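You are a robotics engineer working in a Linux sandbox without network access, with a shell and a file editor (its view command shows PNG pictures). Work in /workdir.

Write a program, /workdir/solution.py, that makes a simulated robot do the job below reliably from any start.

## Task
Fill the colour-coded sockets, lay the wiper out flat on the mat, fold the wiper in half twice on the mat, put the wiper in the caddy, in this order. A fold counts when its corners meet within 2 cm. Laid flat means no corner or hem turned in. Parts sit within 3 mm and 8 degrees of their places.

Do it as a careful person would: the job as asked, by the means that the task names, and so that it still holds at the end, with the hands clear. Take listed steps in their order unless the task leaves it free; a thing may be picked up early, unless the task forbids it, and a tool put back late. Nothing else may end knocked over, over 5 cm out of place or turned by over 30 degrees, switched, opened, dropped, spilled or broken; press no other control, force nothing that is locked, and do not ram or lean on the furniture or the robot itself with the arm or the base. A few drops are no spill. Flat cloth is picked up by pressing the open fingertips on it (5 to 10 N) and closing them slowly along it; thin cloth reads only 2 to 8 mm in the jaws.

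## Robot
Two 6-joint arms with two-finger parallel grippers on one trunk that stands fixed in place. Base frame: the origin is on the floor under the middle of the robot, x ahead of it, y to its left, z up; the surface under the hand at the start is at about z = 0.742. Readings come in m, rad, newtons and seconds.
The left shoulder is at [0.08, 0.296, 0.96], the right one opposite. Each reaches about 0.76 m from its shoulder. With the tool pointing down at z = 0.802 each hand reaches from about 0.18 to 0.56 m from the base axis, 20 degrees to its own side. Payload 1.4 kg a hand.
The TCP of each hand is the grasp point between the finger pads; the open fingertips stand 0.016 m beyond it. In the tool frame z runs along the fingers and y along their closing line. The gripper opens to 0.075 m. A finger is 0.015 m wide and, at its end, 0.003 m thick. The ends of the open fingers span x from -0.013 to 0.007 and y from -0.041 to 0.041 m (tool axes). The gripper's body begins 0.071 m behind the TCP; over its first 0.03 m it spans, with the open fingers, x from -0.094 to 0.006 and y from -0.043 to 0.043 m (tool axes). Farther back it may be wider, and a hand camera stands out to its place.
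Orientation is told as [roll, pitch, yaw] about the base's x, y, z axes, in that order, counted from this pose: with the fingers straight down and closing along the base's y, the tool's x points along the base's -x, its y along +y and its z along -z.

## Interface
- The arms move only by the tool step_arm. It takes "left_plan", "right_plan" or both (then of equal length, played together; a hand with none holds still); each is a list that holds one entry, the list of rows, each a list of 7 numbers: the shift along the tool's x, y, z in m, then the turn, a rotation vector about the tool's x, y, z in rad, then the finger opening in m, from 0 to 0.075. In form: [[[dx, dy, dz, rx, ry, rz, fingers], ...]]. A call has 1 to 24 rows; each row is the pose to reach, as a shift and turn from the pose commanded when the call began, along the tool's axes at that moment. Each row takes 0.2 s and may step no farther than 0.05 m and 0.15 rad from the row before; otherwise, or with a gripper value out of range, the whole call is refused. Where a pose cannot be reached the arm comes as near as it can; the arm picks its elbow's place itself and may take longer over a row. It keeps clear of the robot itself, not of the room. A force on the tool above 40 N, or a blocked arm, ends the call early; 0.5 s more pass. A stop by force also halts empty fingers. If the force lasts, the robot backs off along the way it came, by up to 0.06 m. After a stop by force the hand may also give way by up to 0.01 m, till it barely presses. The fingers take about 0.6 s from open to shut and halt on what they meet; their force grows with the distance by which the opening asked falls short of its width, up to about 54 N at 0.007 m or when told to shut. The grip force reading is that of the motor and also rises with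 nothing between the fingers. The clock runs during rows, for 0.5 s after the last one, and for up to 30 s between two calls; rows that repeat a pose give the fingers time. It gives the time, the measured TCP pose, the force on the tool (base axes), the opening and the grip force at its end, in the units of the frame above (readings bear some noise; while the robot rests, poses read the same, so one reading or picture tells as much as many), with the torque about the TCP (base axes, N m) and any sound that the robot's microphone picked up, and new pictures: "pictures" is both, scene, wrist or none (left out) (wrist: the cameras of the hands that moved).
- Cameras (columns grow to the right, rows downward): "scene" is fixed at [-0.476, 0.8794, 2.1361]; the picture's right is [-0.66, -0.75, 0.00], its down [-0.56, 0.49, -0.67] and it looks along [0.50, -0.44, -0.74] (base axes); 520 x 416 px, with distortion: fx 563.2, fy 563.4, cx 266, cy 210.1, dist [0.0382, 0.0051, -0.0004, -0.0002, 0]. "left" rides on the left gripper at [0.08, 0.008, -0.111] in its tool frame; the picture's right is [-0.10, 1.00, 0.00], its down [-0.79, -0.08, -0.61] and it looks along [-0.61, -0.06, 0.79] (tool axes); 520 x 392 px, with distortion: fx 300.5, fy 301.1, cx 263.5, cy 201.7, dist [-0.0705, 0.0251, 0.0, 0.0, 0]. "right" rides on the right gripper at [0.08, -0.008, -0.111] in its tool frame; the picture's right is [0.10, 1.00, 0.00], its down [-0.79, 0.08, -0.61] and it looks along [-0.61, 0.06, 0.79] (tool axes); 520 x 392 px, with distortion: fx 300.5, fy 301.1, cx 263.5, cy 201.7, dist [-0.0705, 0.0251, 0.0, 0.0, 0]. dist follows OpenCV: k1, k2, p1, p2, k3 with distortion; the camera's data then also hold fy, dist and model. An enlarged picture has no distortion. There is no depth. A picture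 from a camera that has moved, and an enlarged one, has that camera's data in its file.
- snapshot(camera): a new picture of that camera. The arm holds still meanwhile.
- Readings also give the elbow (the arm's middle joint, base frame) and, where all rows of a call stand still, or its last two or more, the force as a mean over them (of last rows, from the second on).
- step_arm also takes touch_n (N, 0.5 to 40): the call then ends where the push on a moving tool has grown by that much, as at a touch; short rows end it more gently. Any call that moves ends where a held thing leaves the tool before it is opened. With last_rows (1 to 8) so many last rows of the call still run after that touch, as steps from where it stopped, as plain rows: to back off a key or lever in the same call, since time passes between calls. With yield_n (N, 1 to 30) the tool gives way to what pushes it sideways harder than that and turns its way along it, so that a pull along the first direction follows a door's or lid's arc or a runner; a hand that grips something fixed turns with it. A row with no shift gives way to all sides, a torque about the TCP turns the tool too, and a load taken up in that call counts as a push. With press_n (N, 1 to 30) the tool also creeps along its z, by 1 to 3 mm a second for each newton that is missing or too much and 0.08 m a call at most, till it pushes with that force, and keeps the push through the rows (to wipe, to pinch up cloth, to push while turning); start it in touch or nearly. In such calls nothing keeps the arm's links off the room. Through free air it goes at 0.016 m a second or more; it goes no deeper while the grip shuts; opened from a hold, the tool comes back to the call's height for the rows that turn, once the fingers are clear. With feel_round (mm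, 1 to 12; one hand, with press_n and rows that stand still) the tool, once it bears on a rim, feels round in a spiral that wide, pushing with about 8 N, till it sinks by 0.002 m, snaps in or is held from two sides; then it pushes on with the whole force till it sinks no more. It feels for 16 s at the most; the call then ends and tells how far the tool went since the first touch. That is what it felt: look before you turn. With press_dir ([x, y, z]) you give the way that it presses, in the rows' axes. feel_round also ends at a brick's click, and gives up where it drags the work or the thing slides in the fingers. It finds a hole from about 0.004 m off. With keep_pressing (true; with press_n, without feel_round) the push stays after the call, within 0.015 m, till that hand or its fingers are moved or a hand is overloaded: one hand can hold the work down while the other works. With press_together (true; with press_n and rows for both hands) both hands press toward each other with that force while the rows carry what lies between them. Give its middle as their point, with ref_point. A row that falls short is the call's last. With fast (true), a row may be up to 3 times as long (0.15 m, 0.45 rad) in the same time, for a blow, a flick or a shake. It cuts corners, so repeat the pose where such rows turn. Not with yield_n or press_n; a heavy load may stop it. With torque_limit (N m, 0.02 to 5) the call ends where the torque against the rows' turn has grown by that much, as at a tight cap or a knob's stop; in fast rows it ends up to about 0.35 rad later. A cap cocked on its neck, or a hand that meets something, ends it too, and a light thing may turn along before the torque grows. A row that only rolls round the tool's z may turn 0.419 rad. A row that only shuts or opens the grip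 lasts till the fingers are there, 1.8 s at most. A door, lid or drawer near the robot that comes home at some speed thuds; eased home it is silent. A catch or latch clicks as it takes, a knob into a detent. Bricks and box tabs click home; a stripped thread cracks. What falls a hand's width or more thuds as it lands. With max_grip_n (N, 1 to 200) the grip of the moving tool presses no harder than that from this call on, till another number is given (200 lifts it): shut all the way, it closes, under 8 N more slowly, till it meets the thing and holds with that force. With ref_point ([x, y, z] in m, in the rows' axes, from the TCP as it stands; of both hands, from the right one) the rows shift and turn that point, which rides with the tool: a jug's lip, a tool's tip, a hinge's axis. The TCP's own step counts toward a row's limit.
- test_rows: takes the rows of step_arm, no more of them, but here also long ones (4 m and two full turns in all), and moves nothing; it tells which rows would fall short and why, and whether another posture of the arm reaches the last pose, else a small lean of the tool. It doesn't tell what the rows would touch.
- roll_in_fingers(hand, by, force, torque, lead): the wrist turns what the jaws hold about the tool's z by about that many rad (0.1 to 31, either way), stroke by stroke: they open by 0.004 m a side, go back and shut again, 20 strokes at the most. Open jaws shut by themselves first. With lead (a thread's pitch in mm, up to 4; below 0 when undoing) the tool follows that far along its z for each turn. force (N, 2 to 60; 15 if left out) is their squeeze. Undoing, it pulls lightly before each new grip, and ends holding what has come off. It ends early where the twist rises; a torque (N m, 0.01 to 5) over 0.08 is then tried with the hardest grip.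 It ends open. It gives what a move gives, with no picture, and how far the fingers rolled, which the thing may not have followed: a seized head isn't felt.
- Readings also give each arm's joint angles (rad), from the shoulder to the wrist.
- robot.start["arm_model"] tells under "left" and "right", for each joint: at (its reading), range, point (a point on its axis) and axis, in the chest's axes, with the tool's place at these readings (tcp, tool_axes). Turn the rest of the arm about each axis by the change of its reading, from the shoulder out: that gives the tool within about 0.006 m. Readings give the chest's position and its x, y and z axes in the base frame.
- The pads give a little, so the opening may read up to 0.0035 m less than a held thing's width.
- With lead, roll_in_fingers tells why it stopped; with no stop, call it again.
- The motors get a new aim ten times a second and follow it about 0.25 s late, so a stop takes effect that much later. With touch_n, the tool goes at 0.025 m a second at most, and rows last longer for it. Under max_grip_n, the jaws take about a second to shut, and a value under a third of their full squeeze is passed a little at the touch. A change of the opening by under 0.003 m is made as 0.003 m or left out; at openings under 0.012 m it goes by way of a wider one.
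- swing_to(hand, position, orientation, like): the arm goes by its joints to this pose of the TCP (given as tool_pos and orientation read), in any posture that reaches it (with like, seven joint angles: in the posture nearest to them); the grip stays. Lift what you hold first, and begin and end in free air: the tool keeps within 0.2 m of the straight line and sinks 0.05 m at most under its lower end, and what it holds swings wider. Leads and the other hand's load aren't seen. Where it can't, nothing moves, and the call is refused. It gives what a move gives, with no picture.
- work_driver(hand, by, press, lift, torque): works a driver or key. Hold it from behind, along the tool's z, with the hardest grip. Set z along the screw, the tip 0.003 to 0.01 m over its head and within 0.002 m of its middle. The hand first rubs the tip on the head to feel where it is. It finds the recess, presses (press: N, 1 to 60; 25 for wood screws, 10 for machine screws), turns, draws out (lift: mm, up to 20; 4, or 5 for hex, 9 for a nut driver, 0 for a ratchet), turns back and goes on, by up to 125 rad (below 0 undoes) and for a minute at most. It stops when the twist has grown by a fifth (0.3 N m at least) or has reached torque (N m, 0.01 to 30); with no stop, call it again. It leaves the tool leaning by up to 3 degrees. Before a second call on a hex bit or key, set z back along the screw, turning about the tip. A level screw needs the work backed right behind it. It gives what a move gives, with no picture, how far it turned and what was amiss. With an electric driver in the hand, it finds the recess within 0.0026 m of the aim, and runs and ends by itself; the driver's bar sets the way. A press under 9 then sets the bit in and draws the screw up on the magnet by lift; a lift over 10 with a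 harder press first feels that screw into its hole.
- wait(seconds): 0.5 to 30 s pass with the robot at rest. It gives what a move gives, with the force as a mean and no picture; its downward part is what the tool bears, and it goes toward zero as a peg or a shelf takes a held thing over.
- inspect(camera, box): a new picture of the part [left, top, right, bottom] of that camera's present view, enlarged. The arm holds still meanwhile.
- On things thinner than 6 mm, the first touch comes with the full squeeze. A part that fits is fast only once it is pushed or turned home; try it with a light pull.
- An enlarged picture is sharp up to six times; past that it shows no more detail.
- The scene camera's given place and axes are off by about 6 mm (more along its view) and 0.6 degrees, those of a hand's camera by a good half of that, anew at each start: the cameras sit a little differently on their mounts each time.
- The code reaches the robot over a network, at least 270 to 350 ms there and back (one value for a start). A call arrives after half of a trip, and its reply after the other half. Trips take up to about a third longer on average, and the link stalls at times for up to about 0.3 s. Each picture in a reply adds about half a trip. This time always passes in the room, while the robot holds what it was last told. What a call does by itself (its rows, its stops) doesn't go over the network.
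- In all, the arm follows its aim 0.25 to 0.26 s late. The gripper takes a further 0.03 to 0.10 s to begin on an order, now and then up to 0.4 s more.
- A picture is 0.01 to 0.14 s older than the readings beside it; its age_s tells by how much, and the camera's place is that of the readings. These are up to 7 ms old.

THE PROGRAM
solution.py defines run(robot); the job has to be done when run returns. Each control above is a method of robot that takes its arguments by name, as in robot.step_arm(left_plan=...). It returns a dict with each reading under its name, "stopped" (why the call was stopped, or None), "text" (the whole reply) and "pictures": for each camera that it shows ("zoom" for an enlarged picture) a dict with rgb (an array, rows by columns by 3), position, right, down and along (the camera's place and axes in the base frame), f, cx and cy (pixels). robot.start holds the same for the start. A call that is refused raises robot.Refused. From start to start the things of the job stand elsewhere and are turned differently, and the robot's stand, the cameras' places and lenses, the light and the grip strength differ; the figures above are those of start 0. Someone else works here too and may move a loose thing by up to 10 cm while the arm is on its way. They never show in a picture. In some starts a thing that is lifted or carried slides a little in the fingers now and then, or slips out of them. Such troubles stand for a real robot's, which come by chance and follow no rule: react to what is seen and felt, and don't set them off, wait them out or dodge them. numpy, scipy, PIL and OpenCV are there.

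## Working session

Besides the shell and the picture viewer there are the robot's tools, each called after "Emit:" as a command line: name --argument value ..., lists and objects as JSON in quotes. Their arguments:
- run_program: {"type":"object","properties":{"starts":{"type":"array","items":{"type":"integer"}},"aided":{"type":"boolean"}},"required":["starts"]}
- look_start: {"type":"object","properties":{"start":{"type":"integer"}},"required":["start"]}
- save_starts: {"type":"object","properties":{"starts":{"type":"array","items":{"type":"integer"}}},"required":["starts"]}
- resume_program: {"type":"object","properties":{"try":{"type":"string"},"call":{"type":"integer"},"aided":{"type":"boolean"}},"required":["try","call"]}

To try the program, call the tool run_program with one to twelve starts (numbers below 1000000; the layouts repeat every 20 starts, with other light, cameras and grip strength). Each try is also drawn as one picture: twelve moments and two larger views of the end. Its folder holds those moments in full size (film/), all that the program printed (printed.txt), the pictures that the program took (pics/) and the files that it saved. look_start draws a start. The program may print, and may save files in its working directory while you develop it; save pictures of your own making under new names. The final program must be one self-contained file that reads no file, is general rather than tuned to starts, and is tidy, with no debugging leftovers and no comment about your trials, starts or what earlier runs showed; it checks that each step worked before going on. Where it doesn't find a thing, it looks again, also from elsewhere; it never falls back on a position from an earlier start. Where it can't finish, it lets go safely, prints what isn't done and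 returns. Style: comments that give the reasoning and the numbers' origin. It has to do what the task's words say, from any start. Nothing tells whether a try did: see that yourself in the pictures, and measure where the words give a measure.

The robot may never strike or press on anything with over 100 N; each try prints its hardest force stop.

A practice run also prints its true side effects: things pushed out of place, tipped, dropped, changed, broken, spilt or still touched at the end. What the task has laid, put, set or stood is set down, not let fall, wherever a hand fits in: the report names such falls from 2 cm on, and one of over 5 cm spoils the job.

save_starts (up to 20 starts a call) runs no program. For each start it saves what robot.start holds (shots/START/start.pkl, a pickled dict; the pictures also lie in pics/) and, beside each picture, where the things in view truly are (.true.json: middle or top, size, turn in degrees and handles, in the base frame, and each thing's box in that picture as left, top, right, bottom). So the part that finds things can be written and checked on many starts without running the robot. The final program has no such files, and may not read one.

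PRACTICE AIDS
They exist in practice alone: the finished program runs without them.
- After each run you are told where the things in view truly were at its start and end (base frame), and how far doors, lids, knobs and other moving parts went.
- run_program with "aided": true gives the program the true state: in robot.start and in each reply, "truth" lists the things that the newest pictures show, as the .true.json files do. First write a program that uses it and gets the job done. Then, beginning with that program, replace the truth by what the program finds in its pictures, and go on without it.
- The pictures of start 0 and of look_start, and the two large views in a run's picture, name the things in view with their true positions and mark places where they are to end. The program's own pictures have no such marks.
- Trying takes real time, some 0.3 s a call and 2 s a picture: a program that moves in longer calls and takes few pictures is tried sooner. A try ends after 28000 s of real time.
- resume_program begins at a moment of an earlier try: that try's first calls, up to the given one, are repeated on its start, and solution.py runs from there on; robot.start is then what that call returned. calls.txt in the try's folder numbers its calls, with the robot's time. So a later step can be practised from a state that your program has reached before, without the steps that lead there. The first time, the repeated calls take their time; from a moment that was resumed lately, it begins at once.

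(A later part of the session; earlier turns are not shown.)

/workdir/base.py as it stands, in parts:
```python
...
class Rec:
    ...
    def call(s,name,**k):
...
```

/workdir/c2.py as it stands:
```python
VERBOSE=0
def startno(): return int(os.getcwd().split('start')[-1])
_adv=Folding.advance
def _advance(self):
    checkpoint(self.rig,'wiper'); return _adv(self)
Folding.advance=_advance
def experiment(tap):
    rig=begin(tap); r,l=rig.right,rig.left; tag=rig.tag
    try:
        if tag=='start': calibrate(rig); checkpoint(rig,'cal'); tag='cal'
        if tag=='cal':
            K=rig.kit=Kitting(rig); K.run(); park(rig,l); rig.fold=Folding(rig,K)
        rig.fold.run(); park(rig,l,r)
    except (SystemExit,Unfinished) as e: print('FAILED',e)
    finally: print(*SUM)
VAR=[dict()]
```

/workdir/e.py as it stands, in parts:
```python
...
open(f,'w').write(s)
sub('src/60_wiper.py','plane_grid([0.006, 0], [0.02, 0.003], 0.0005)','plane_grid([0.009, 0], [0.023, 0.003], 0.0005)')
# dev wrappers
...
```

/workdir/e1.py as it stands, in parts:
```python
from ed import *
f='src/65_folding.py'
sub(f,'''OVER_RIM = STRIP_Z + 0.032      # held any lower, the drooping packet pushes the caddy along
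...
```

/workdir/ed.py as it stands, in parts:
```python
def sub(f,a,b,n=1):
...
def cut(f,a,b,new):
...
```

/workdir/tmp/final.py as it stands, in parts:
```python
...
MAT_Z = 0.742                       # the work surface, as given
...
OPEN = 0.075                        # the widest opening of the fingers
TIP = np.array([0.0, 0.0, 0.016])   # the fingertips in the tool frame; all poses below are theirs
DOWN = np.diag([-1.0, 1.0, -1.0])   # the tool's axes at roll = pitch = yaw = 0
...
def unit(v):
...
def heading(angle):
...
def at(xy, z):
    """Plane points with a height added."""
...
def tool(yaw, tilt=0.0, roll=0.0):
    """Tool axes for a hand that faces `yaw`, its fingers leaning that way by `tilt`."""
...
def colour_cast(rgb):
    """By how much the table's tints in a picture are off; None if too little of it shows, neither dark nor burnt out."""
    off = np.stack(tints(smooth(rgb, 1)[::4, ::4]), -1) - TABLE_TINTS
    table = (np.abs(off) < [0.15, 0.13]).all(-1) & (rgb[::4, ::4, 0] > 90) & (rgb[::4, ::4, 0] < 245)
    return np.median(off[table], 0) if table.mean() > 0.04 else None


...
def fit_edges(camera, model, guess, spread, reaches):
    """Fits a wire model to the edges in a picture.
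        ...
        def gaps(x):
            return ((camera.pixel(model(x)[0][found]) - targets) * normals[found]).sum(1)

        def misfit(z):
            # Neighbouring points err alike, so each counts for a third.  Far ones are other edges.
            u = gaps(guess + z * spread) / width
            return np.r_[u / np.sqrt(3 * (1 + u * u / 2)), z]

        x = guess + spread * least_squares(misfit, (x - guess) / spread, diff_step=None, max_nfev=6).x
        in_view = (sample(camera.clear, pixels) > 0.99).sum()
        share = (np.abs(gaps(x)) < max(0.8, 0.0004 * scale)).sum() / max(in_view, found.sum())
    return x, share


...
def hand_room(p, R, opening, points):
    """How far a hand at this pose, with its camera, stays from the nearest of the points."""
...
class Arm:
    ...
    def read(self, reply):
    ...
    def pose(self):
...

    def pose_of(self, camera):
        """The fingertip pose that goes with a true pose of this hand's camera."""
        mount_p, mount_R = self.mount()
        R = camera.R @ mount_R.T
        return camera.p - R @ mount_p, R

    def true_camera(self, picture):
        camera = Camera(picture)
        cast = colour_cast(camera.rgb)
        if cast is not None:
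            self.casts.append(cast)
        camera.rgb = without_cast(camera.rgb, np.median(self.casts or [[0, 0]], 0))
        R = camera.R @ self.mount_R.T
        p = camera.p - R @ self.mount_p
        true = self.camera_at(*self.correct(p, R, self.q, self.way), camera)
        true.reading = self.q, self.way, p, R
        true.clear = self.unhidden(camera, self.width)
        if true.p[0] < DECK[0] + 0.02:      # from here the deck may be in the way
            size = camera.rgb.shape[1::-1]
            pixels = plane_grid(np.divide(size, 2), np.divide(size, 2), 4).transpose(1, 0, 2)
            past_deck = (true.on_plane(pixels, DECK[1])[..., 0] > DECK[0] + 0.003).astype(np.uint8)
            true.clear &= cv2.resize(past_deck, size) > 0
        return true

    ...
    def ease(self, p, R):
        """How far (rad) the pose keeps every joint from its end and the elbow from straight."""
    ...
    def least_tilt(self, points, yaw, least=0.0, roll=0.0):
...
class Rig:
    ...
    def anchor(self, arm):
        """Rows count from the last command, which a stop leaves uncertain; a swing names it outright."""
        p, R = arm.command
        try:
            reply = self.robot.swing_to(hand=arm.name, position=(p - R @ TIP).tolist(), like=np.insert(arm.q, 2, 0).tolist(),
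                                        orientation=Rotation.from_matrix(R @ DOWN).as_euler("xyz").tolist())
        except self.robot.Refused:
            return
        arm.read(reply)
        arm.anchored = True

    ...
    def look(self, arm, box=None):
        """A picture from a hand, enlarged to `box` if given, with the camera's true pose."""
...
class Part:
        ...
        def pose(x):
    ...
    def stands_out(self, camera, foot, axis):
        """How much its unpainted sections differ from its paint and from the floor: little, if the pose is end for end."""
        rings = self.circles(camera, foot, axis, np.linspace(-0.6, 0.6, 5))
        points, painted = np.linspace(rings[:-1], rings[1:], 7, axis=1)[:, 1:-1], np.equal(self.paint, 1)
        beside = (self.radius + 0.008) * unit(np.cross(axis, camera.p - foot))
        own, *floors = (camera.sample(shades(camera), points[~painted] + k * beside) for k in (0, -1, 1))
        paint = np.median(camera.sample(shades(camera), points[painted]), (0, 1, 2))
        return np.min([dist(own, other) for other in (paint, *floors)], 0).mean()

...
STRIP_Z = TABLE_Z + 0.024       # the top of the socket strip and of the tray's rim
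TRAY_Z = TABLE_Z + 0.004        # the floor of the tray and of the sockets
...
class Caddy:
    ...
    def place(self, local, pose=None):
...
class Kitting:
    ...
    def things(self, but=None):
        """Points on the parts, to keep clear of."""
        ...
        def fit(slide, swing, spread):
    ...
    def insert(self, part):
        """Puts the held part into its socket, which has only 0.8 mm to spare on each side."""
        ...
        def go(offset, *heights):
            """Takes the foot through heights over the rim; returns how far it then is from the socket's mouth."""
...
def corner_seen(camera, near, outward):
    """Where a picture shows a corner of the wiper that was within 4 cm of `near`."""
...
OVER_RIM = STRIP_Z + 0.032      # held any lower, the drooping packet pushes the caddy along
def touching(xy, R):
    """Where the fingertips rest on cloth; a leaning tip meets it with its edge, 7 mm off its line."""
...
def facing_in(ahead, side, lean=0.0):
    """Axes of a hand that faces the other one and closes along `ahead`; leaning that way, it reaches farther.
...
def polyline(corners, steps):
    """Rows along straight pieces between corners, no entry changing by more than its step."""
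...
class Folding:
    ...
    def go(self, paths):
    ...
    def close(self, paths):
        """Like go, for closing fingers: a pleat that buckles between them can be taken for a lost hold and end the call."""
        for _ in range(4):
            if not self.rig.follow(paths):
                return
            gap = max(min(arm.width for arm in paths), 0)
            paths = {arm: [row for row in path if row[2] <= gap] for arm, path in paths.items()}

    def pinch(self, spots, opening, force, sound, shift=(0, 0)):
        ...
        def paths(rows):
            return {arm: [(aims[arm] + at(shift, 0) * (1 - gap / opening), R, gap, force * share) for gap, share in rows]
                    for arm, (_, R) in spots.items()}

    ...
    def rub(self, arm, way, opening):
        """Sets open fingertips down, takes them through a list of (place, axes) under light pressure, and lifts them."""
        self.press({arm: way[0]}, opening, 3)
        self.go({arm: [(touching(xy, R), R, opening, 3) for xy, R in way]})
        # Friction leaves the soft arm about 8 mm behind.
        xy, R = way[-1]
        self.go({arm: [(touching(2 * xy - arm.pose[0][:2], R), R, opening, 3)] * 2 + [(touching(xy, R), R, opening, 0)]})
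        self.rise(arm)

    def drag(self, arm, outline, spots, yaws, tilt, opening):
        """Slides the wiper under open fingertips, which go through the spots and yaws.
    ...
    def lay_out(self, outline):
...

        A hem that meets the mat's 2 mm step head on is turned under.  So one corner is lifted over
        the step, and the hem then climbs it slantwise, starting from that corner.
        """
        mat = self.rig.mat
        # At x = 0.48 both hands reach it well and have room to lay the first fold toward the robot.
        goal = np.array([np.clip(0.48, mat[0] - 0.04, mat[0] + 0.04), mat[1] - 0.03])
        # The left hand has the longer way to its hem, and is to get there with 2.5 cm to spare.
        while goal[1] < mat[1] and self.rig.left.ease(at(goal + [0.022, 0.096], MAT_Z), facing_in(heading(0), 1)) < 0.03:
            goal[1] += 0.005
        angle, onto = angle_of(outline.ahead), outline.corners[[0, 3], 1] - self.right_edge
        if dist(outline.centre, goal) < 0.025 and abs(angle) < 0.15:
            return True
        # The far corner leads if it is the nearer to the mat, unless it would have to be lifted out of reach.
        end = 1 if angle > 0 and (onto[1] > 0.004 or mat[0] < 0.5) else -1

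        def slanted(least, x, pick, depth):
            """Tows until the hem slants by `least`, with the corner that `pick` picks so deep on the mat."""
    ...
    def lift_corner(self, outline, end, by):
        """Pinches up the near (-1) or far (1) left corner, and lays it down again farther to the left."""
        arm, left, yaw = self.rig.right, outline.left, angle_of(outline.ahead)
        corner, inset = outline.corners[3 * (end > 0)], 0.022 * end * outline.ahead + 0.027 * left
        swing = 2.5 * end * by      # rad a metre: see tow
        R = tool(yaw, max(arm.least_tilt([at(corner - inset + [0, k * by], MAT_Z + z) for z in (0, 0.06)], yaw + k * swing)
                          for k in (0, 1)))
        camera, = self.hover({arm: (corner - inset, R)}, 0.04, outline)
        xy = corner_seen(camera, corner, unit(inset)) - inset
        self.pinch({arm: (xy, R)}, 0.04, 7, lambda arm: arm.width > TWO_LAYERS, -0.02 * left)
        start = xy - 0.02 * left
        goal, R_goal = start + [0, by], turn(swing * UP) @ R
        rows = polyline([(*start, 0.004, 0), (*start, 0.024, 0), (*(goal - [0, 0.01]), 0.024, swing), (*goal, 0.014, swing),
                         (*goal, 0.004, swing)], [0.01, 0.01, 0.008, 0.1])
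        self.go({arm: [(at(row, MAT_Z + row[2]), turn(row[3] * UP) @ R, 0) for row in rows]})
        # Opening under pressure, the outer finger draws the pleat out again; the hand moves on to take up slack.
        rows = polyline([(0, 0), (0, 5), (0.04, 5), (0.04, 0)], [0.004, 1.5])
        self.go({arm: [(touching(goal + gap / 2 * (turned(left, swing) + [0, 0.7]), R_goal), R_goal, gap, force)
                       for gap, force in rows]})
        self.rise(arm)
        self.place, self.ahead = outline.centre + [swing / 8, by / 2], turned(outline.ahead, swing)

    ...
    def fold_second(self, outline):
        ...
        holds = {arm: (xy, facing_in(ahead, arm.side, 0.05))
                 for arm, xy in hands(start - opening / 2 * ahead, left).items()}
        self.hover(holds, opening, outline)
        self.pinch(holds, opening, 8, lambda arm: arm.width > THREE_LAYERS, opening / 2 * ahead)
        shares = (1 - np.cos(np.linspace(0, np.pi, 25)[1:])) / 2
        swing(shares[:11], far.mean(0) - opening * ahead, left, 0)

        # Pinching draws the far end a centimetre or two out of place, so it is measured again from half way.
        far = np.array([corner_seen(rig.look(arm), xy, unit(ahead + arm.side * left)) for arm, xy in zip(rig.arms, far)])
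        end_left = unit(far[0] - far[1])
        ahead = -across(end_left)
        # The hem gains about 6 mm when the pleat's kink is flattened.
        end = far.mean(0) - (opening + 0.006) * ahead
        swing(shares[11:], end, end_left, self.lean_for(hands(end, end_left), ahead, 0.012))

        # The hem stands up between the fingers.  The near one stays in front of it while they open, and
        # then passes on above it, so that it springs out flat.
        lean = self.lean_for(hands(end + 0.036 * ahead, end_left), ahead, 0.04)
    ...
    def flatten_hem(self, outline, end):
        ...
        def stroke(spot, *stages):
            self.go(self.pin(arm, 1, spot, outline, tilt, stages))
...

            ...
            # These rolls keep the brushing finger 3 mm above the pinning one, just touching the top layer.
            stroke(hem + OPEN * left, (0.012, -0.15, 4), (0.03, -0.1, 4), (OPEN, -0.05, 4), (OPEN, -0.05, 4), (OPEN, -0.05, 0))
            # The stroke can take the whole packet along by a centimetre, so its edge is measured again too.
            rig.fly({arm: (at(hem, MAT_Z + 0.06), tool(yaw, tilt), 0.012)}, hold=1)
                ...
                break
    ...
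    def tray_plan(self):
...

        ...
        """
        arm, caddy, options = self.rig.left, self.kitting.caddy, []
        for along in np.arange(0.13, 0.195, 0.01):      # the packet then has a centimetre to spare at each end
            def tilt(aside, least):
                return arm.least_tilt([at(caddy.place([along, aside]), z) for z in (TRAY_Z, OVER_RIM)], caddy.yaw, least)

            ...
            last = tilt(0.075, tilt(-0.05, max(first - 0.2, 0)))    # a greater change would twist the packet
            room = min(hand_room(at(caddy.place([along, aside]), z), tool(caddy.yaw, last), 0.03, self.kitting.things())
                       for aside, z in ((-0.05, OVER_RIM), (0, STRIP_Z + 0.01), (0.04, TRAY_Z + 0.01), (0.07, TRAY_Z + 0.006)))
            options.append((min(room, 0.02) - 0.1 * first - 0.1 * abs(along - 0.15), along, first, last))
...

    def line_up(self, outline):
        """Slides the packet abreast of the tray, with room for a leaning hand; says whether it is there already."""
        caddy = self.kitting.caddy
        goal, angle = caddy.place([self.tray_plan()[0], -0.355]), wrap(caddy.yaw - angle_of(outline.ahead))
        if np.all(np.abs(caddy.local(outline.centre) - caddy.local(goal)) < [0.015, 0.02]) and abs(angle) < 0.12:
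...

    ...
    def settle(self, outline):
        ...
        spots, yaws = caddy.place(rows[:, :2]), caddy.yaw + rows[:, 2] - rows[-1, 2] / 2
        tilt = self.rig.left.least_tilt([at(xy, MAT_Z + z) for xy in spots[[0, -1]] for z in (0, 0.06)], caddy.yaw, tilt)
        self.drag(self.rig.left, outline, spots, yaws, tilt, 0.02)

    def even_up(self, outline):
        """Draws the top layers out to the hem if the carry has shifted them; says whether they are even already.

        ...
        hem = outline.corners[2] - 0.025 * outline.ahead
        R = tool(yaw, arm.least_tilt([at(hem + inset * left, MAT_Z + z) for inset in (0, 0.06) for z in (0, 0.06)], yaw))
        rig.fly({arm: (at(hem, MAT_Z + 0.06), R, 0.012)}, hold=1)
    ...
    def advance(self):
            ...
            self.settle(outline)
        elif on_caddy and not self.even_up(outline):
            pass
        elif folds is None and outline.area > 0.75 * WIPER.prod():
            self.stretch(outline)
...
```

```bash
cd /workdir; cat src/55_kitting.py; cat ed.py; cat src/*.py | awk 'length>120 {print NR": "length}'
```

```text
# ---------------------------------------------------------------------------------------------
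# Step 1: the parts go into their sockets, by the left hand
# ---------------------------------------------------------------------------------------------

GRIP_HEIGHT = 0.029     # fingertips above a part's foot: 9 mm are left over the strip when it is home
GRIP_AHEAD = 0.004      # the pads' middle lies this far ahead of the fingertips' line
ABOVE_PARTS = 0.85      # fingertips at this height clear the tallest part, even in its socket


class Kitting:
    def __init__(self, rig):
        self.rig, self.arm = rig, rig.left
        self.parts, self.caddy = kit(), Caddy()
        self.held = None        # the part in the fingers,
        self.in_hand = None     # and its foot and axis in their frame
        self.glimpses = []      # pictures from places where a part was not as expected
        self.chance = np.random.default_rng(0)

    def floor_at(self, xy):
        if self.caddy.within(CADDY_BOX, xy):
            return TRAY_Z if self.caddy.within(TRAY_BOX, xy) else STRIP_Z
        return MAT_Z if (np.abs(xy[:2] - self.rig.mat) < MAT_HALF).all() else TABLE_Z

    def things(self, but=None):
        """Points on the parts, to keep clear of."""
        return np.reshape([part.surface() for part in self.parts if part is not but and part.foot is not None], (-1, 3))

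    def survey(self):
        """Finds the caddy and all the parts; if some are missing, it looks from more places."""
        arm, caddy = self.arm, self.caddy
        cameras, self.glimpses = self.glimpses, []
        rounds = [[(0.2, 0.3, 0.95, 0), (0.31, 0.37, 0.95, 0), (0.39, 0.3, 0.94, 0)],
                  [(0.3, 0.15, 0.95, -0.9), (0.22, 0.2, 0.94, -1.5), (0.24, 0.46, 0.94, 1.1), (0.37, 0.45, 0.94, 0.6)],
                  [(0.42, 0.1, 0.93, -0.4), (0.3, -0.03, 0.94, -0.9), (0.22, 0.4, 0.9, -1.2), (0.46, 0.36, 0.9, 0)]]
        for views in rounds:
            for x, y, z, yaw in views:
                p = np.array([x, y, z])
                self.rig.fly({arm: (p, tool(yaw, arm.least_tilt([p], yaw)), OPEN)}, hold=1)
                cameras.append(self.rig.look(arm))
            if not (any([caddy.sight(camera) for camera in cameras]) if caddy.slots else caddy.read_code(cameras)):
                continue
            for part in self.parts:
                part.seated = self.in_socket(part, cameras)
                home = at(caddy.socket(part), TRAY_Z), UP
                part.foot, part.axis = home if part.seated else part.locate(cameras, self.floor_at)
            # A part that seems to lie may only be seen badly, so that calls for the second round too.
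            if all(part.foot is not None and (part.axis[2] > 0.7 or len(cameras) > 5) for part in self.parts):
                return
        if caddy.slots is None:
            raise Unfinished("the caddy's sockets are nowhere to be seen")

    def in_socket(self, part, cameras):
        """Whether pictures show a part standing sunk in its socket."""
        foot, votes = at(self.caddy.socket(part), TRAY_Z), []
        for camera in cameras:
            # Standing on the strip instead, it would show 2 cm higher and longer.
            match, in_view, _ = part.sunk().overlap(camera, foot, UP)
            votes.append(in_view * np.array([1, match, part.overlap(camera, at(foot, STRIP_Z), UP)[0]]))
        seen, home, proud = np.sum(votes, axis=0)
        # Seated parts give 0.45 to 0.85, one that lies across its socket up to 0.5.  What was felt decides between.
        return home > 0.35 * seen - 0.01 if part.seated else home > max(0.55 * seen, 0.3, proud - 0.08 * seen)

    def close_up(self, point, half=110):
        """An enlarged picture round a point."""
        half = np.array([half, 0.75 * half])
        middle = np.clip(self.arm.camera_at(*self.arm.pose).pixel(point), half, self.arm.lens.clear.shape[::-1] - half)
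        return self.rig.look(self.arm, np.r_[middle - half, middle + half])

    def hover(self, part, tips, opening, yaws):
        """Goes above a part, turned for an easy grip with a free view, and finds it anew from there."""
        arm, others, options = self.arm, self.things(part), []
        above = at(tips, ABOVE_PARTS)
        # Close to the deck the wrist has room only if the hand leans away from it.
        for lean in (0, 0.28) if tips[0] < DECK[0] + 0.1 else (0,):
            for yaw in yaws:
                tilt = arm.least_tilt([tips, above], yaw)
                R = turn([0, lean, 0]) @ tool(yaw, tilt)
                eye = arm.camera_at(above, R).p
                past_deck = np.interp(DECK[1], [TABLE_Z, eye[2]], [tips[0] - part.radius, eye[0]]) - DECK[0]
                room = min([hand_room(tips + up * UP, R, opening, others) for up in (0, 0.02, 0.04)] + [0.012])
                # A hemmed-in part is taken only when waiting for its neighbours to go hasn't helped.
                if tilt < 0.46 and (room > 0.002 or part.mishaps > 4):
                    # Chance decides between equals, so a second try is not the same as the first.
                    options.append((200 * room + 20 * min(past_deck, 0) - 2 * (tilt + lean) - 0.1 * abs(yaw - 0.3)
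                                    - 2 * lean * abs(np.sin(yaw)) + 0.3 * self.chance.random() * part.mishaps, yaw, R))
        for _, yaw, R in sorted(options, key=lambda option: -option[0]):
            if self.rig.allows(arm, [(above, R), (tips - [0.006, 0, 0], R)]):
                self.rig.fly({arm: (above, R, opening)}, hold=1)
                self.find_again(part)
                return yaw, R
        part.mishaps = max(part.mishaps, 4)
        raise Unfinished(f"the {part.name} is out of reach")

    def find_again(self, part):
        camera = self.close_up(part.foot + part.middle * part.axis)
        fits = [part.refined(camera, part.foot, part.axis, 0.015)]
        if part.axis[2] < 0.7:      # from afar, a lying part can be seen end for end
            fits.append(part.refined(camera, part.foot + 2 * part.middle * part.axis, -part.axis, 0.015))
        score, foot, axis = max(fits, key=lambda fit: fit[0] + part.stands_out(camera, *fit[1:]))
        if score < 0.45:
            self.glimpses = [self.rig.look(self.arm)]
            raise Unfinished(f"the {part.name} is no longer where it was")
        part.foot, part.axis = foot, axis

    def take(self, part, tips, R):
        """Goes straight down round a part and grips it.  The arm's lag, read part way, is made up for."""
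        arm = self.arm
        lag = np.zeros(2)
        for height in (0.045, 0.02, -0.001):
            self.rig.fly({arm: (tips + at(lag, height), R, None)}, pace=0.015)
            lag += 0.7 * (tips - arm.pose[0])[:2]
        self.rig.grip({arm: 0.0})
        if not -0.005 < arm.width - 2 * part.radius < 0.002:        # the pads give by up to 3.5 mm
            raise Unfinished(f"the fingers didn't close on the {part.name}")
        p, R = arm.pose
        # The fingers have pushed it to the middle between them and squared it to their pads.
        self.held, self.in_hand = part, (R.T @ (part.foot - p) * [1, 0, 1], unit(R.T @ part.axis * [1, 0, 1]))

    def holding(self, foot, yaw):
        """The hand's pose that holds the part upright with its foot at a place."""
        in_hand, axis = self.in_hand
        R = tool(yaw, np.arctan2(-axis[0], -axis[2]))
        return foot - R @ in_hand, R, 0.0

    def held_pose(self):
        p, R = self.arm.pose
        return p + R @ self.in_hand[0], R @ self.in_hand[1]

    def check_hold(self, stopped):
        part = self.held
        if self.arm.width < part.radius:
            self.held = None
            raise Unfinished(f"the {part.name} slipped from the fingers")
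        if stopped:
            raise Unfinished(f"a move with the {part.name} was cut short: {stopped}")

    def carry(self, goal):
        """Takes the hand to a pose, with the held part no higher than the things on the way call for."""
        part, start, others = self.held, self.arm.pose, self.things(self.held)
        count = int(max(dist(start[0][:2], goal[0][:2]) / 0.012, np.linalg.norm(rotvec(start[1].T @ goal[1])) / 0.1))
        poses = [between(start, goal, share) for share in np.linspace(0, 1, count + 2)]
        for p, R in poses:
            ends = p + (self.in_hand[0] + [[0], [0.5 * part.height], [part.height]] * self.in_hand[1]) @ R.T
            lowest = ends[:, 2].min() - part.radius * np.hypot(*(R @ self.in_hand[1])[:2])
            floor = STRIP_Z if self.caddy.within(CADDY_BOX, ends, 0.035).any() else MAT_Z
            below = dist(others[:, None, :2], ends[:, :2]).min(1) < part.radius + 0.012
            p[2] += others[below, 2].max(initial=floor) + 0.012 - lowest
            while hand_room(p, R, 2 * part.radius, others) < 0.007:
                p[2] += 0.005
        heights = ndimage.maximum_filter1d([p[2] for p, _ in poses], 3)
        way = [start] + [(at(p, z), R) for (p, R), z in zip(poses, heights)] + [goal]
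        self.check_hold(self.rig.follow({self.arm: [(*pose, 0.0) for pose in glide(way, 0.018)]}))

    def set_down(self, goal):
        """Carries the held part to where the hand at this pose rests it on its floor, and lets go."""
        arm, part = self.arm, self.held
        p, R = goal[:2]
        self.carry((p + 0.012 * UP, R))
        self.check_hold(self.rig.move({arm: (p - 0.003 * UP, R, 0.0)}, pace=0.006))
        foot, axis = self.held_pose()
        part.foot, part.axis = foot, UP if axis[2] > 0.7 else unit(at(axis, 0))
        self.let_go(0.016)

    def let_go(self, spare):
        arm = self.arm
        self.rig.grip({arm: 2 * self.held.radius + spare})
        self.held = None
        self.rise()

    def rise(self):
        """Up until the fingers are clear of everything."""
        if self.arm.pose[0][2] < ABOVE_PARTS - 0.005:
            self.rig.withdraw([self.arm], ABOVE_PARTS, pace=0.02)

    def sight_socket(self):
        """Measures the caddy from close by, and returns the picture."""
        caddy = self.caddy
        camera = self.close_up(at(caddy.socket(self.held), STRIP_Z + 0.005), 130)

        def labels():
            return fit_edges(camera, caddy.wire, [*caddy.origin, caddy.yaw], [0.004, 0.004, 0.02], [0.004, 0.002, 0.001])

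        caddy.sight(camera)
        x, share = labels()
        if share < 0.5 and caddy.sight(self.rig.look(self.arm)):
            x, share = labels()
        if share < 0.5:
            raise Unfinished("the caddy is no longer where it was")
        caddy.origin, caddy.yaw = x[:2], x[2]
        return camera

    def sight_hold(self, camera, slid):
        """Measures how the part now sits in the fingers, given how far it is known to have slid up."""
        part, (p, R), (foot, axis) = self.held, self.arm.pose, self.held_pose()

        def pose(x):    # slid along itself, swung about the closing line, and shifted across the pads
            swung = turn(R[:, 1] * x[1]) @ axis
            return foot + 0.036 * (axis - swung) + x[0] * swung + x[2] * R[:, 1] + x[3] * np.cross(R[:, 1], axis), swung

        def fit(slide, swing, spread):
            return fit_edges(camera, lambda x: part.wire(camera, *pose(x)), [slide, swing, 0, 0], spread,
                             [0.003, 0.0015, 0.001])

        # One picture hardly tells a slide from a shift, so the part is taken to sit as before while that fits.
        y, share = fit(slid, 0, [0.0002, 0.01, 0.0007, 0.002])
        if share < 0.65:
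            guesses = [(slide, swing) for slide in (0, -0.005, -0.01) for swing in (0, 0.15, -0.15)] + [(-0.015, 0)]
            other, better = max((fit(*guess, [0.003, 0.05, 0.0007, 0.001]) for guess in guesses), key=lambda fit: fit[1])
            if better > share + 0.12:
                y, share = other, better
        if share < 0.4:
            raise Unfinished(f"the {part.name} has shifted too far in the fingers")
        foot, axis = pose(y)
        self.in_hand = R.T @ (foot - p), R.T @ axis

    def insert(self, part):
        """Puts the held part into its socket, which has only 0.8 mm to spare on each side."""
        arm, caddy = self.arm, self.caddy
        # Turned by 0.9 rad toward the empty side, the fingers pass in front of the neighbour.
        options = []
        for yaw in caddy.yaw + np.arange(-1.5, 1.6, 0.15):
            p, R, _ = self.holding(at(caddy.socket(part), TRAY_Z), yaw)
            room = min(hand_room(p, R, 2 * part.radius + 0.006, self.things(part)), 0.007)
            options.append((room + 0.1 * min(arm.ease(at(p, ABOVE_PARTS), R), 0.05) - 1e-4 * abs(yaw - 0.3), yaw))
        yaw = max(options)[1]

        def go(offset, *heights):
            """Takes the foot through heights over the rim; returns how far it then is from the socket's mouth."""
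            poses = [self.holding(at(caddy.socket(part) + offset, STRIP_Z + height), yaw) for height in heights]
            self.check_hold(self.rig.follow({arm: poses}))
            return self.held_pose()[0] - at(caddy.socket(part), STRIP_Z)

        slid = 0.0
        for attempt in range(8):
            # Over the dark hole the foot's edge wouldn't show, so it is measured over the tray's edge.
            self.carry(self.holding(at(caddy.socket(part) + 0.028 * heading(caddy.yaw), STRIP_Z + 0.016), yaw)[:2])
            self.sight_hold(self.sight_socket(), slid)
            # If measuring twice hasn't helped, the aim goes round the measured place.
            aim = 0.0012 * heading(2.4 * attempt) * (attempt > 1)
            go(0.014 * heading(caddy.yaw), 0.016)
            lag = aim - go(aim, 0.016, 0.016, 0.011, 0.006)[:2]
            self.sight_socket()
            # Friction leaves the hand a millimetre or two off, but alike each time it comes down alike.
            descent = 0.012, 0.012, 0.008, 0.004
            for _ in range(4):
                miss = aim - go(aim + lag, *descent, 0.001)[:2]
                if dist(miss, 0) < 0.0005:
                    break
                lag += 0.8 * miss
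            else:
                go(aim + lag, *descent)
            # Pressed on the rim with 6 N, the soft arm still reads 3 to 5 mm deep; in the hole, 10 or more.
            depth = -go(aim + lag, -0.002, -0.005, -0.009, -0.013)[2]
            if depth > 0.008 and -go(aim + lag, -0.018, -0.023)[2] > 0.016:
                part.foot, part.axis, part.seated = at(caddy.socket(part), TRAY_Z), UP, True
                self.let_go(0.006)
                part.seated = self.in_socket(part, [self.rig.look(arm)])
                return
            slid = depth - 0.004 if abs(depth - 0.004) > 0.002 else 0.0
            go(aim + lag, 0.0, 0.008, 0.016)
        raise Unfinished(f"the {part.name} won't go into its socket")

    def pick(self, part):
        """Takes a standing part from above."""
        height = part.foot[2] + GRIP_HEIGHT
        yaw, R = self.hover(part, at(part.foot, height), 2 * part.radius + 0.02, np.arange(-1.8, 1.9, 0.2))
        self.take(part, at(part.foot[:2] - GRIP_AHEAD * heading(yaw), height), R)

    def free_spot(self):
        """A place on the mat, in easy reach and away from the parts."""
        near = max(self.rig.mat[0] - 0.16, DECK[0] + 0.16)      # a hand that leans back has to clear the deck
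        spots = [np.array([near + x, self.rig.mat[1] + y]) for y in (0.11, 0.04) for x in (0, 0.06)]
        return max(spots, key=lambda spot: dist(self.things(self.held)[:, :2], spot).min(initial=0.1))

    def stand_up(self, part):
        """Stands a fallen part on its foot.  That takes room, so it is first laid out on the mat."""
        arm, opening = self.arm, 2 * part.radius + 0.016

        def tips(height):
            return part.foot + 0.031 * part.axis + (height - part.radius) * UP

        def nearest(yaw):
            return yaw + wrap(angle_of(part.axis) - yaw, np.pi)

        along = wrap(angle_of(part.axis) + np.array([0, np.pi]))
        yaw, R = self.hover(part, tips(0.004), opening, along)
        self.take(part, tips(0.004), turn((nearest(yaw) - yaw) * UP) @ R)
        # Facing across its arm, the hand can lean far forward and far back.
        spot, (_, R) = self.free_spot(), arm.pose
        sideways = arm.outward(spot) + np.pi / 2
        facing = sideways if part.axis[:2] @ heading(yaw) < 0 else sideways - np.pi
        self.carry((at(arm.pose[0], arm.pose[0][2] + 0.012), R))
        halfway = turn(wrap(arm.outward(spot) - yaw) * UP) @ R
        self.carry((at(spot, MAT_Z + 0.02), halfway))
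        self.set_down((at(spot, MAT_Z + 0.004), turn(wrap(facing - yaw) * UP) @ R))

        # Gripped with the fingers leaning 45 degrees toward its foot, it is upright when they lean as far back.
        self.rig.fly({arm: (at(spot, ABOVE_PARTS), tool(arm.outward(spot)), opening)})
        self.rig.fly({arm: (at(spot, ABOVE_PARTS), tool(sideways), opening)}, hold=1)
        part.foot[2] = MAT_Z + part.radius
        self.find_again(part)
        yaw = nearest(sideways)
        if part.axis[:2] @ heading(yaw) > 0:
            raise Unfinished(f"the {part.name} lies the other way round")
        self.rig.fly({arm: (tips(0.06), tool(yaw, 0.78), opening)})
        self.take(part, tips(0.008), tool(yaw, 0.78))
        upright = self.holding(at(spot, MAT_Z), yaw)
        for goal in ((tips(0.055), arm.pose[1], 0.0), (upright[0] + 0.02 * UP, *upright[1:])):
            self.check_hold(self.rig.move({arm: goal}, pace=0.015))
        self.set_down(upright)
        part.foot[2] = MAT_Z
        self.rig.fly({arm: (at(spot, ABOVE_PARTS), tool(yaw), None)})

    def fill(self, part):
        if part.foot is None:
            raise Unfinished(f"the {part.name} is nowhere to be seen")
        if part.axis[2] < 0.7:
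            self.stand_up(part)
        self.pick(part)
        self.insert(part)
        if not part.seated:
            raise Unfinished(f"the {part.name} doesn't show in its socket")

    def recover(self):
        """After a mishap: stands or lays what is still held on the mat, and gets the hand clear."""
        arm = self.arm
        if self.held and arm.width > self.held.radius:
            p, R = arm.pose
            foot, axis = self.held_pose()
            lowest = foot[2] - self.held.radius * np.hypot(*axis[:2])
            self.set_down((at(self.free_spot(), MAT_Z + p[2] - lowest), R))
        self.held = None
        if arm.width > 0.003:
            self.rig.grip({arm: min(arm.width + 0.007, OPEN)})
        self.rise()
        self.rig.robot.wait(seconds=2)      # a fallen part has to come to rest

    def run(self):
        """Fills the sockets that are still empty."""
        shaken, part = False, None
        for _ in range(30):
            try:
                if shaken:
                    self.recover()
                if shaken or part is None:
                    self.survey()
                shaken, left = False, [part for part in self.parts if not part.seated]
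                if not left:
                    return
                # Along the row, so that each part has a neighbour on one side only; a troublesome one waits.
                part = min(left, key=lambda part: (part.mishaps // 5, self.caddy.slots[part.colour]))
                if part.mishaps >= 10:
                    break
                self.fill(part)
            except Unfinished as mishap:
                print(f"trying again: {mishap}")
                shaken = True
                if part:
                    part.mishaps += 1
        raise Unfinished("not in their sockets: " + ", ".join(part.name for part in self.parts if not part.seated))
def sub(f,a,b,n=1):
    s=open(f).read(); assert a in s,(f,a); open(f,'w').write(s.replace(a,b,n))
def cut(f,a,b,new):
    s=open(f).read(); i=s.index(a); j=s.index(b,i) if b else len(s); open(f,'w').write(s[:i]+new+s[j:])
187: 121
609: 125
956: 123
1282: 121
1309: 121
1697: 124
1712: 121
1744: 121
1749: 121
1813: 121
1859: 123
1866: 124
1952: 121
2006: 127
2028: 121
2033: 127
2120: 121
2130: 121
```

```bash
cd /workdir; cp -r src tmp/src_1245; cat > tmp/tidy1.py <<'EOF'
from ed import *
G,V,A,M,P,K,W,F,R=['src/'+n+'.py' for n in ('10_geometry','15_vision','20_arm','30_mat','50_parts','55_kitting','60_wiper','65_folding','90_run')]
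s=open(G).read()
open(G,'w').write('''"""Fills the caddy's colour-coded sockets, then lays the wiper out, folds it twice and puts it in the caddy.

The arms read their own poses several degrees wrong, so both are first calibrated against the mat's grid.  From then
on the work goes in single moves, each chosen from fresh pictures: a move that fails, or a thing that someone has
moved, only changes what is done next.  Lengths are in m, angles in rad and forces in N, all in the base frame.
"""

'''+s)
sub(V,'''    """By how much the table's tints in a picture are off; None if too little of it shows, neither dark nor burnt out."""''',
'''    """By how much the table's tints in a picture are off; None if too little of it shows well lit."""''')
sub(V,", diff_step=None","")
cut(A,"    def pose_of(self","    def true_camera","")
sub(A,'''            reply = self.robot.swing_to(hand=arm.name, position=(p - R @ TIP).tolist(), like=np.insert(arm.q, 2, 0).tolist(),
                                        orientation=Rotation.from_matrix(R @ DOWN).as_euler("xyz").tolist())''',
'''            reply = self.robot.swing_to(hand=arm.name, position=(p - R @ TIP).tolist(),
                                        orientation=Rotation.from_matrix(R @ DOWN).as_euler("xyz").tolist(),
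                                        like=np.insert(arm.q, 2, 0).tolist())''')
sub(P,'''"""How much its unpainted sections differ from its paint and from the floor: little, if the pose is end for end."""''',
'''"""How much its bare sections differ from its paint and from the floor: little, if the pose is end for end."""''')
sub(K,'''            return fit_edges(camera, caddy.wire, [*caddy.origin, caddy.yaw], [0.004, 0.004, 0.02], [0.004, 0.002, 0.001])''',
'''            return fit_edges(camera, caddy.wire, [*caddy.origin, caddy.yaw], [0.004, 0.004, 0.02],
                             [0.004, 0.002, 0.001])''')
sub(K,'''            other, better = max((fit(*guess, [0.003, 0.05, 0.0007, 0.001]) for guess in guesses), key=lambda fit: fit[1])''',
'''            fits = [fit(*guess, [0.003, 0.05, 0.0007, 0.001]) for guess in guesses]
            other, better = max(fits, key=lambda result: result[1])''')
sub(F,'''"""Like go, for closing fingers: a pleat that buckles between them can be taken for a lost hold and end the call."""''',
'''"""Like go, for closing fingers: a pleat that buckles between them can pass for a lost hold and end the call."""''')
sub(F,'''            return {arm: [(aims[arm] + at(shift, 0) * (1 - gap / opening), R, gap, force * share) for gap, share in rows]
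                    for arm, (_, R) in spots.items()}''',
'''            return {arm: [(aims[arm] + at(shift, 0) * (1 - gap / opening), R, gap, force * share)
                          for gap, share in rows] for arm, (_, R) in spots.items()}''')
sub(F,'''"""Sets open fingertips down, takes them through a list of (place, axes) under light pressure, and lifts them."""''',
'''"""Sets open fingertips down, takes them through a list of (place, axes) pressing lightly, and lifts them."""''')
sub(F,'''        self.go({arm: [(touching(2 * xy - arm.pose[0][:2], R), R, opening, 3)] * 2 + [(touching(xy, R), R, opening, 0)]})''',
'''        beyond = touching(2 * xy - arm.pose[0][:2], R), R, opening, 3
        self.go({arm: [beyond, beyond, (touching(xy, R), R, opening, 0)]})''')
sub(F,'''        while goal[1] < mat[1] and self.rig.left.ease(at(goal + [0.022, 0.096], MAT_Z), facing_in(heading(0), 1)) < 0.03:
''','''        R = facing_in(heading(0), 1)
        while goal[1] < mat[1] and self.rig.left.ease(at(goal + [0.022, 0.096], MAT_Z), R) < 0.03:
''')
sub(F,'''        R = tool(yaw, max(arm.least_tilt([at(corner - inset + [0, k * by], MAT_Z + z) for z in (0, 0.06)], yaw + k * swing)
                          for k in (0, 1)))''',
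'''        R = tool(yaw, max(arm.least_tilt([at(corner - inset + [0, k * by], MAT_Z + z) for z in (0, 0.06)],
                                         yaw + k * swing) for k in (0, 1)))''')
sub(F,'''        rows = polyline([(*start, 0.004, 0), (*start, 0.024, 0), (*(goal - [0, 0.01]), 0.024, swing), (*goal, 0.014, swing),
                         (*goal, 0.004, swing)], [0.01, 0.01, 0.008, 0.1])''',
'''        rows = polyline([(*start, 0.004, 0), (*start, 0.024, 0), (*(goal - [0, 0.01]), 0.024, swing),
                         (*goal, 0.014, swing), (*goal, 0.004, swing)], [0.01, 0.01, 0.008, 0.1])''')
sub(F,'''        far = np.array([corner_seen(rig.look(arm), xy, unit(ahead + arm.side * left)) for arm, xy in zip(rig.arms, far)])''',
'''        far = np.array([corner_seen(rig.look(arm), xy, unit(ahead + arm.side * left))
                        for arm, xy in zip(rig.arms, far)])''')
sub(F,'''            stroke(hem + OPEN * left, (0.012, -0.15, 4), (0.03, -0.1, 4), (OPEN, -0.05, 4), (OPEN, -0.05, 4), (OPEN, -0.05, 0))''',
'''            stroke(hem + OPEN * left, (0.012, -0.15, 4), (0.03, -0.1, 4), (OPEN, -0.05, 4), (OPEN, -0.05, 4),
                   (OPEN, -0.05, 0))''')
sub(F,'''        arm, caddy, options = self.rig.left, self.kitting.caddy, []
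''','''        arm, caddy, things, options = self.rig.left, self.kitting.caddy, self.kitting.things(), []
        way = (-0.05, OVER_RIM), (0, STRIP_Z + 0.01), (0.04, TRAY_Z + 0.01), (0.07, TRAY_Z + 0.006)
''')
sub(F,'''                return arm.least_tilt([at(caddy.place([along, aside]), z) for z in (TRAY_Z, OVER_RIM)], caddy.yaw, least)''',
'''                points = [at(caddy.place([along, aside]), z) for z in (TRAY_Z, OVER_RIM)]
                return arm.least_tilt(points, caddy.yaw, least)''')
sub(F,'''            room = min(hand_room(at(caddy.place([along, aside]), z), tool(caddy.yaw, last), 0.03, self.kitting.things())
                       for aside, z in ((-0.05, OVER_RIM), (0, STRIP_Z + 0.01), (0.04, TRAY_Z + 0.01), (0.07, TRAY_Z + 0.006)))''',
'''            room = min(hand_room(at(caddy.place([along, aside]), z), tool(caddy.yaw, last), 0.03, things)
                       for aside, z in way)''')
sub(F,'''        tilt = self.rig.left.least_tilt([at(xy, MAT_Z + z) for xy in spots[[0, -1]] for z in (0, 0.06)], caddy.yaw, tilt)
        self.drag(self.rig.left, outline, spots, yaws, tilt, 0.02)''',
'''        tilt = arm.least_tilt([at(xy, MAT_Z + z) for xy in spots[[0, -1]] for z in (0, 0.06)], caddy.yaw, tilt)
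        self.drag(arm, outline, spots, yaws, tilt, 0.02)''')
sub(F,'''        caddy = self.kitting.caddy
        self.nudges += 1''','''        arm, caddy = self.rig.left, self.kitting.caddy
        self.nudges += 1''')
sub(F,'''        R = tool(yaw, arm.least_tilt([at(hem + inset * left, MAT_Z + z) for inset in (0, 0.06) for z in (0, 0.06)], yaw))''',
'''        points = [at(hem + inset * left, MAT_Z + z) for inset in (0, 0.06) for z in (0, 0.06)]
        R = tool(yaw, arm.least_tilt(points, yaw))''')
sub(F,'''        elif on_caddy and not self.even_up(outline):
            pass
        elif folds is None and''','''        elif on_caddy and not self.even_up(outline):
            return False
        elif folds is None and''')
EOF
PYTHONPATH=. python tmp/tidy1.py; cat src/*.py > tmp/final.py; python namecheck.py tmp/final.py; awk 'length>120 {print NR": "length}' tmp/final.py; grep -n pose_of dev.py cdev.py c2.py; python -c "import ast;ast.parse(open('tmp/final.py').read())"; python -m pyflakes tmp/final.py 2>&1 | head
```

```text
undefined set()
unused ['_', '__init__']
python3.13: No module named pyflakes
```

```bash
cd /workdir; cat src/*.py > solution.py; cp solution.py tmp/final_v1.py; python -c "import solution; print(solution.run)"; grep -n -i -E "truth|trial|start [0-9]|open\(|debug|TODO" solution.py | head
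```

```text
<function run at 0x7fe536b027a0>
```

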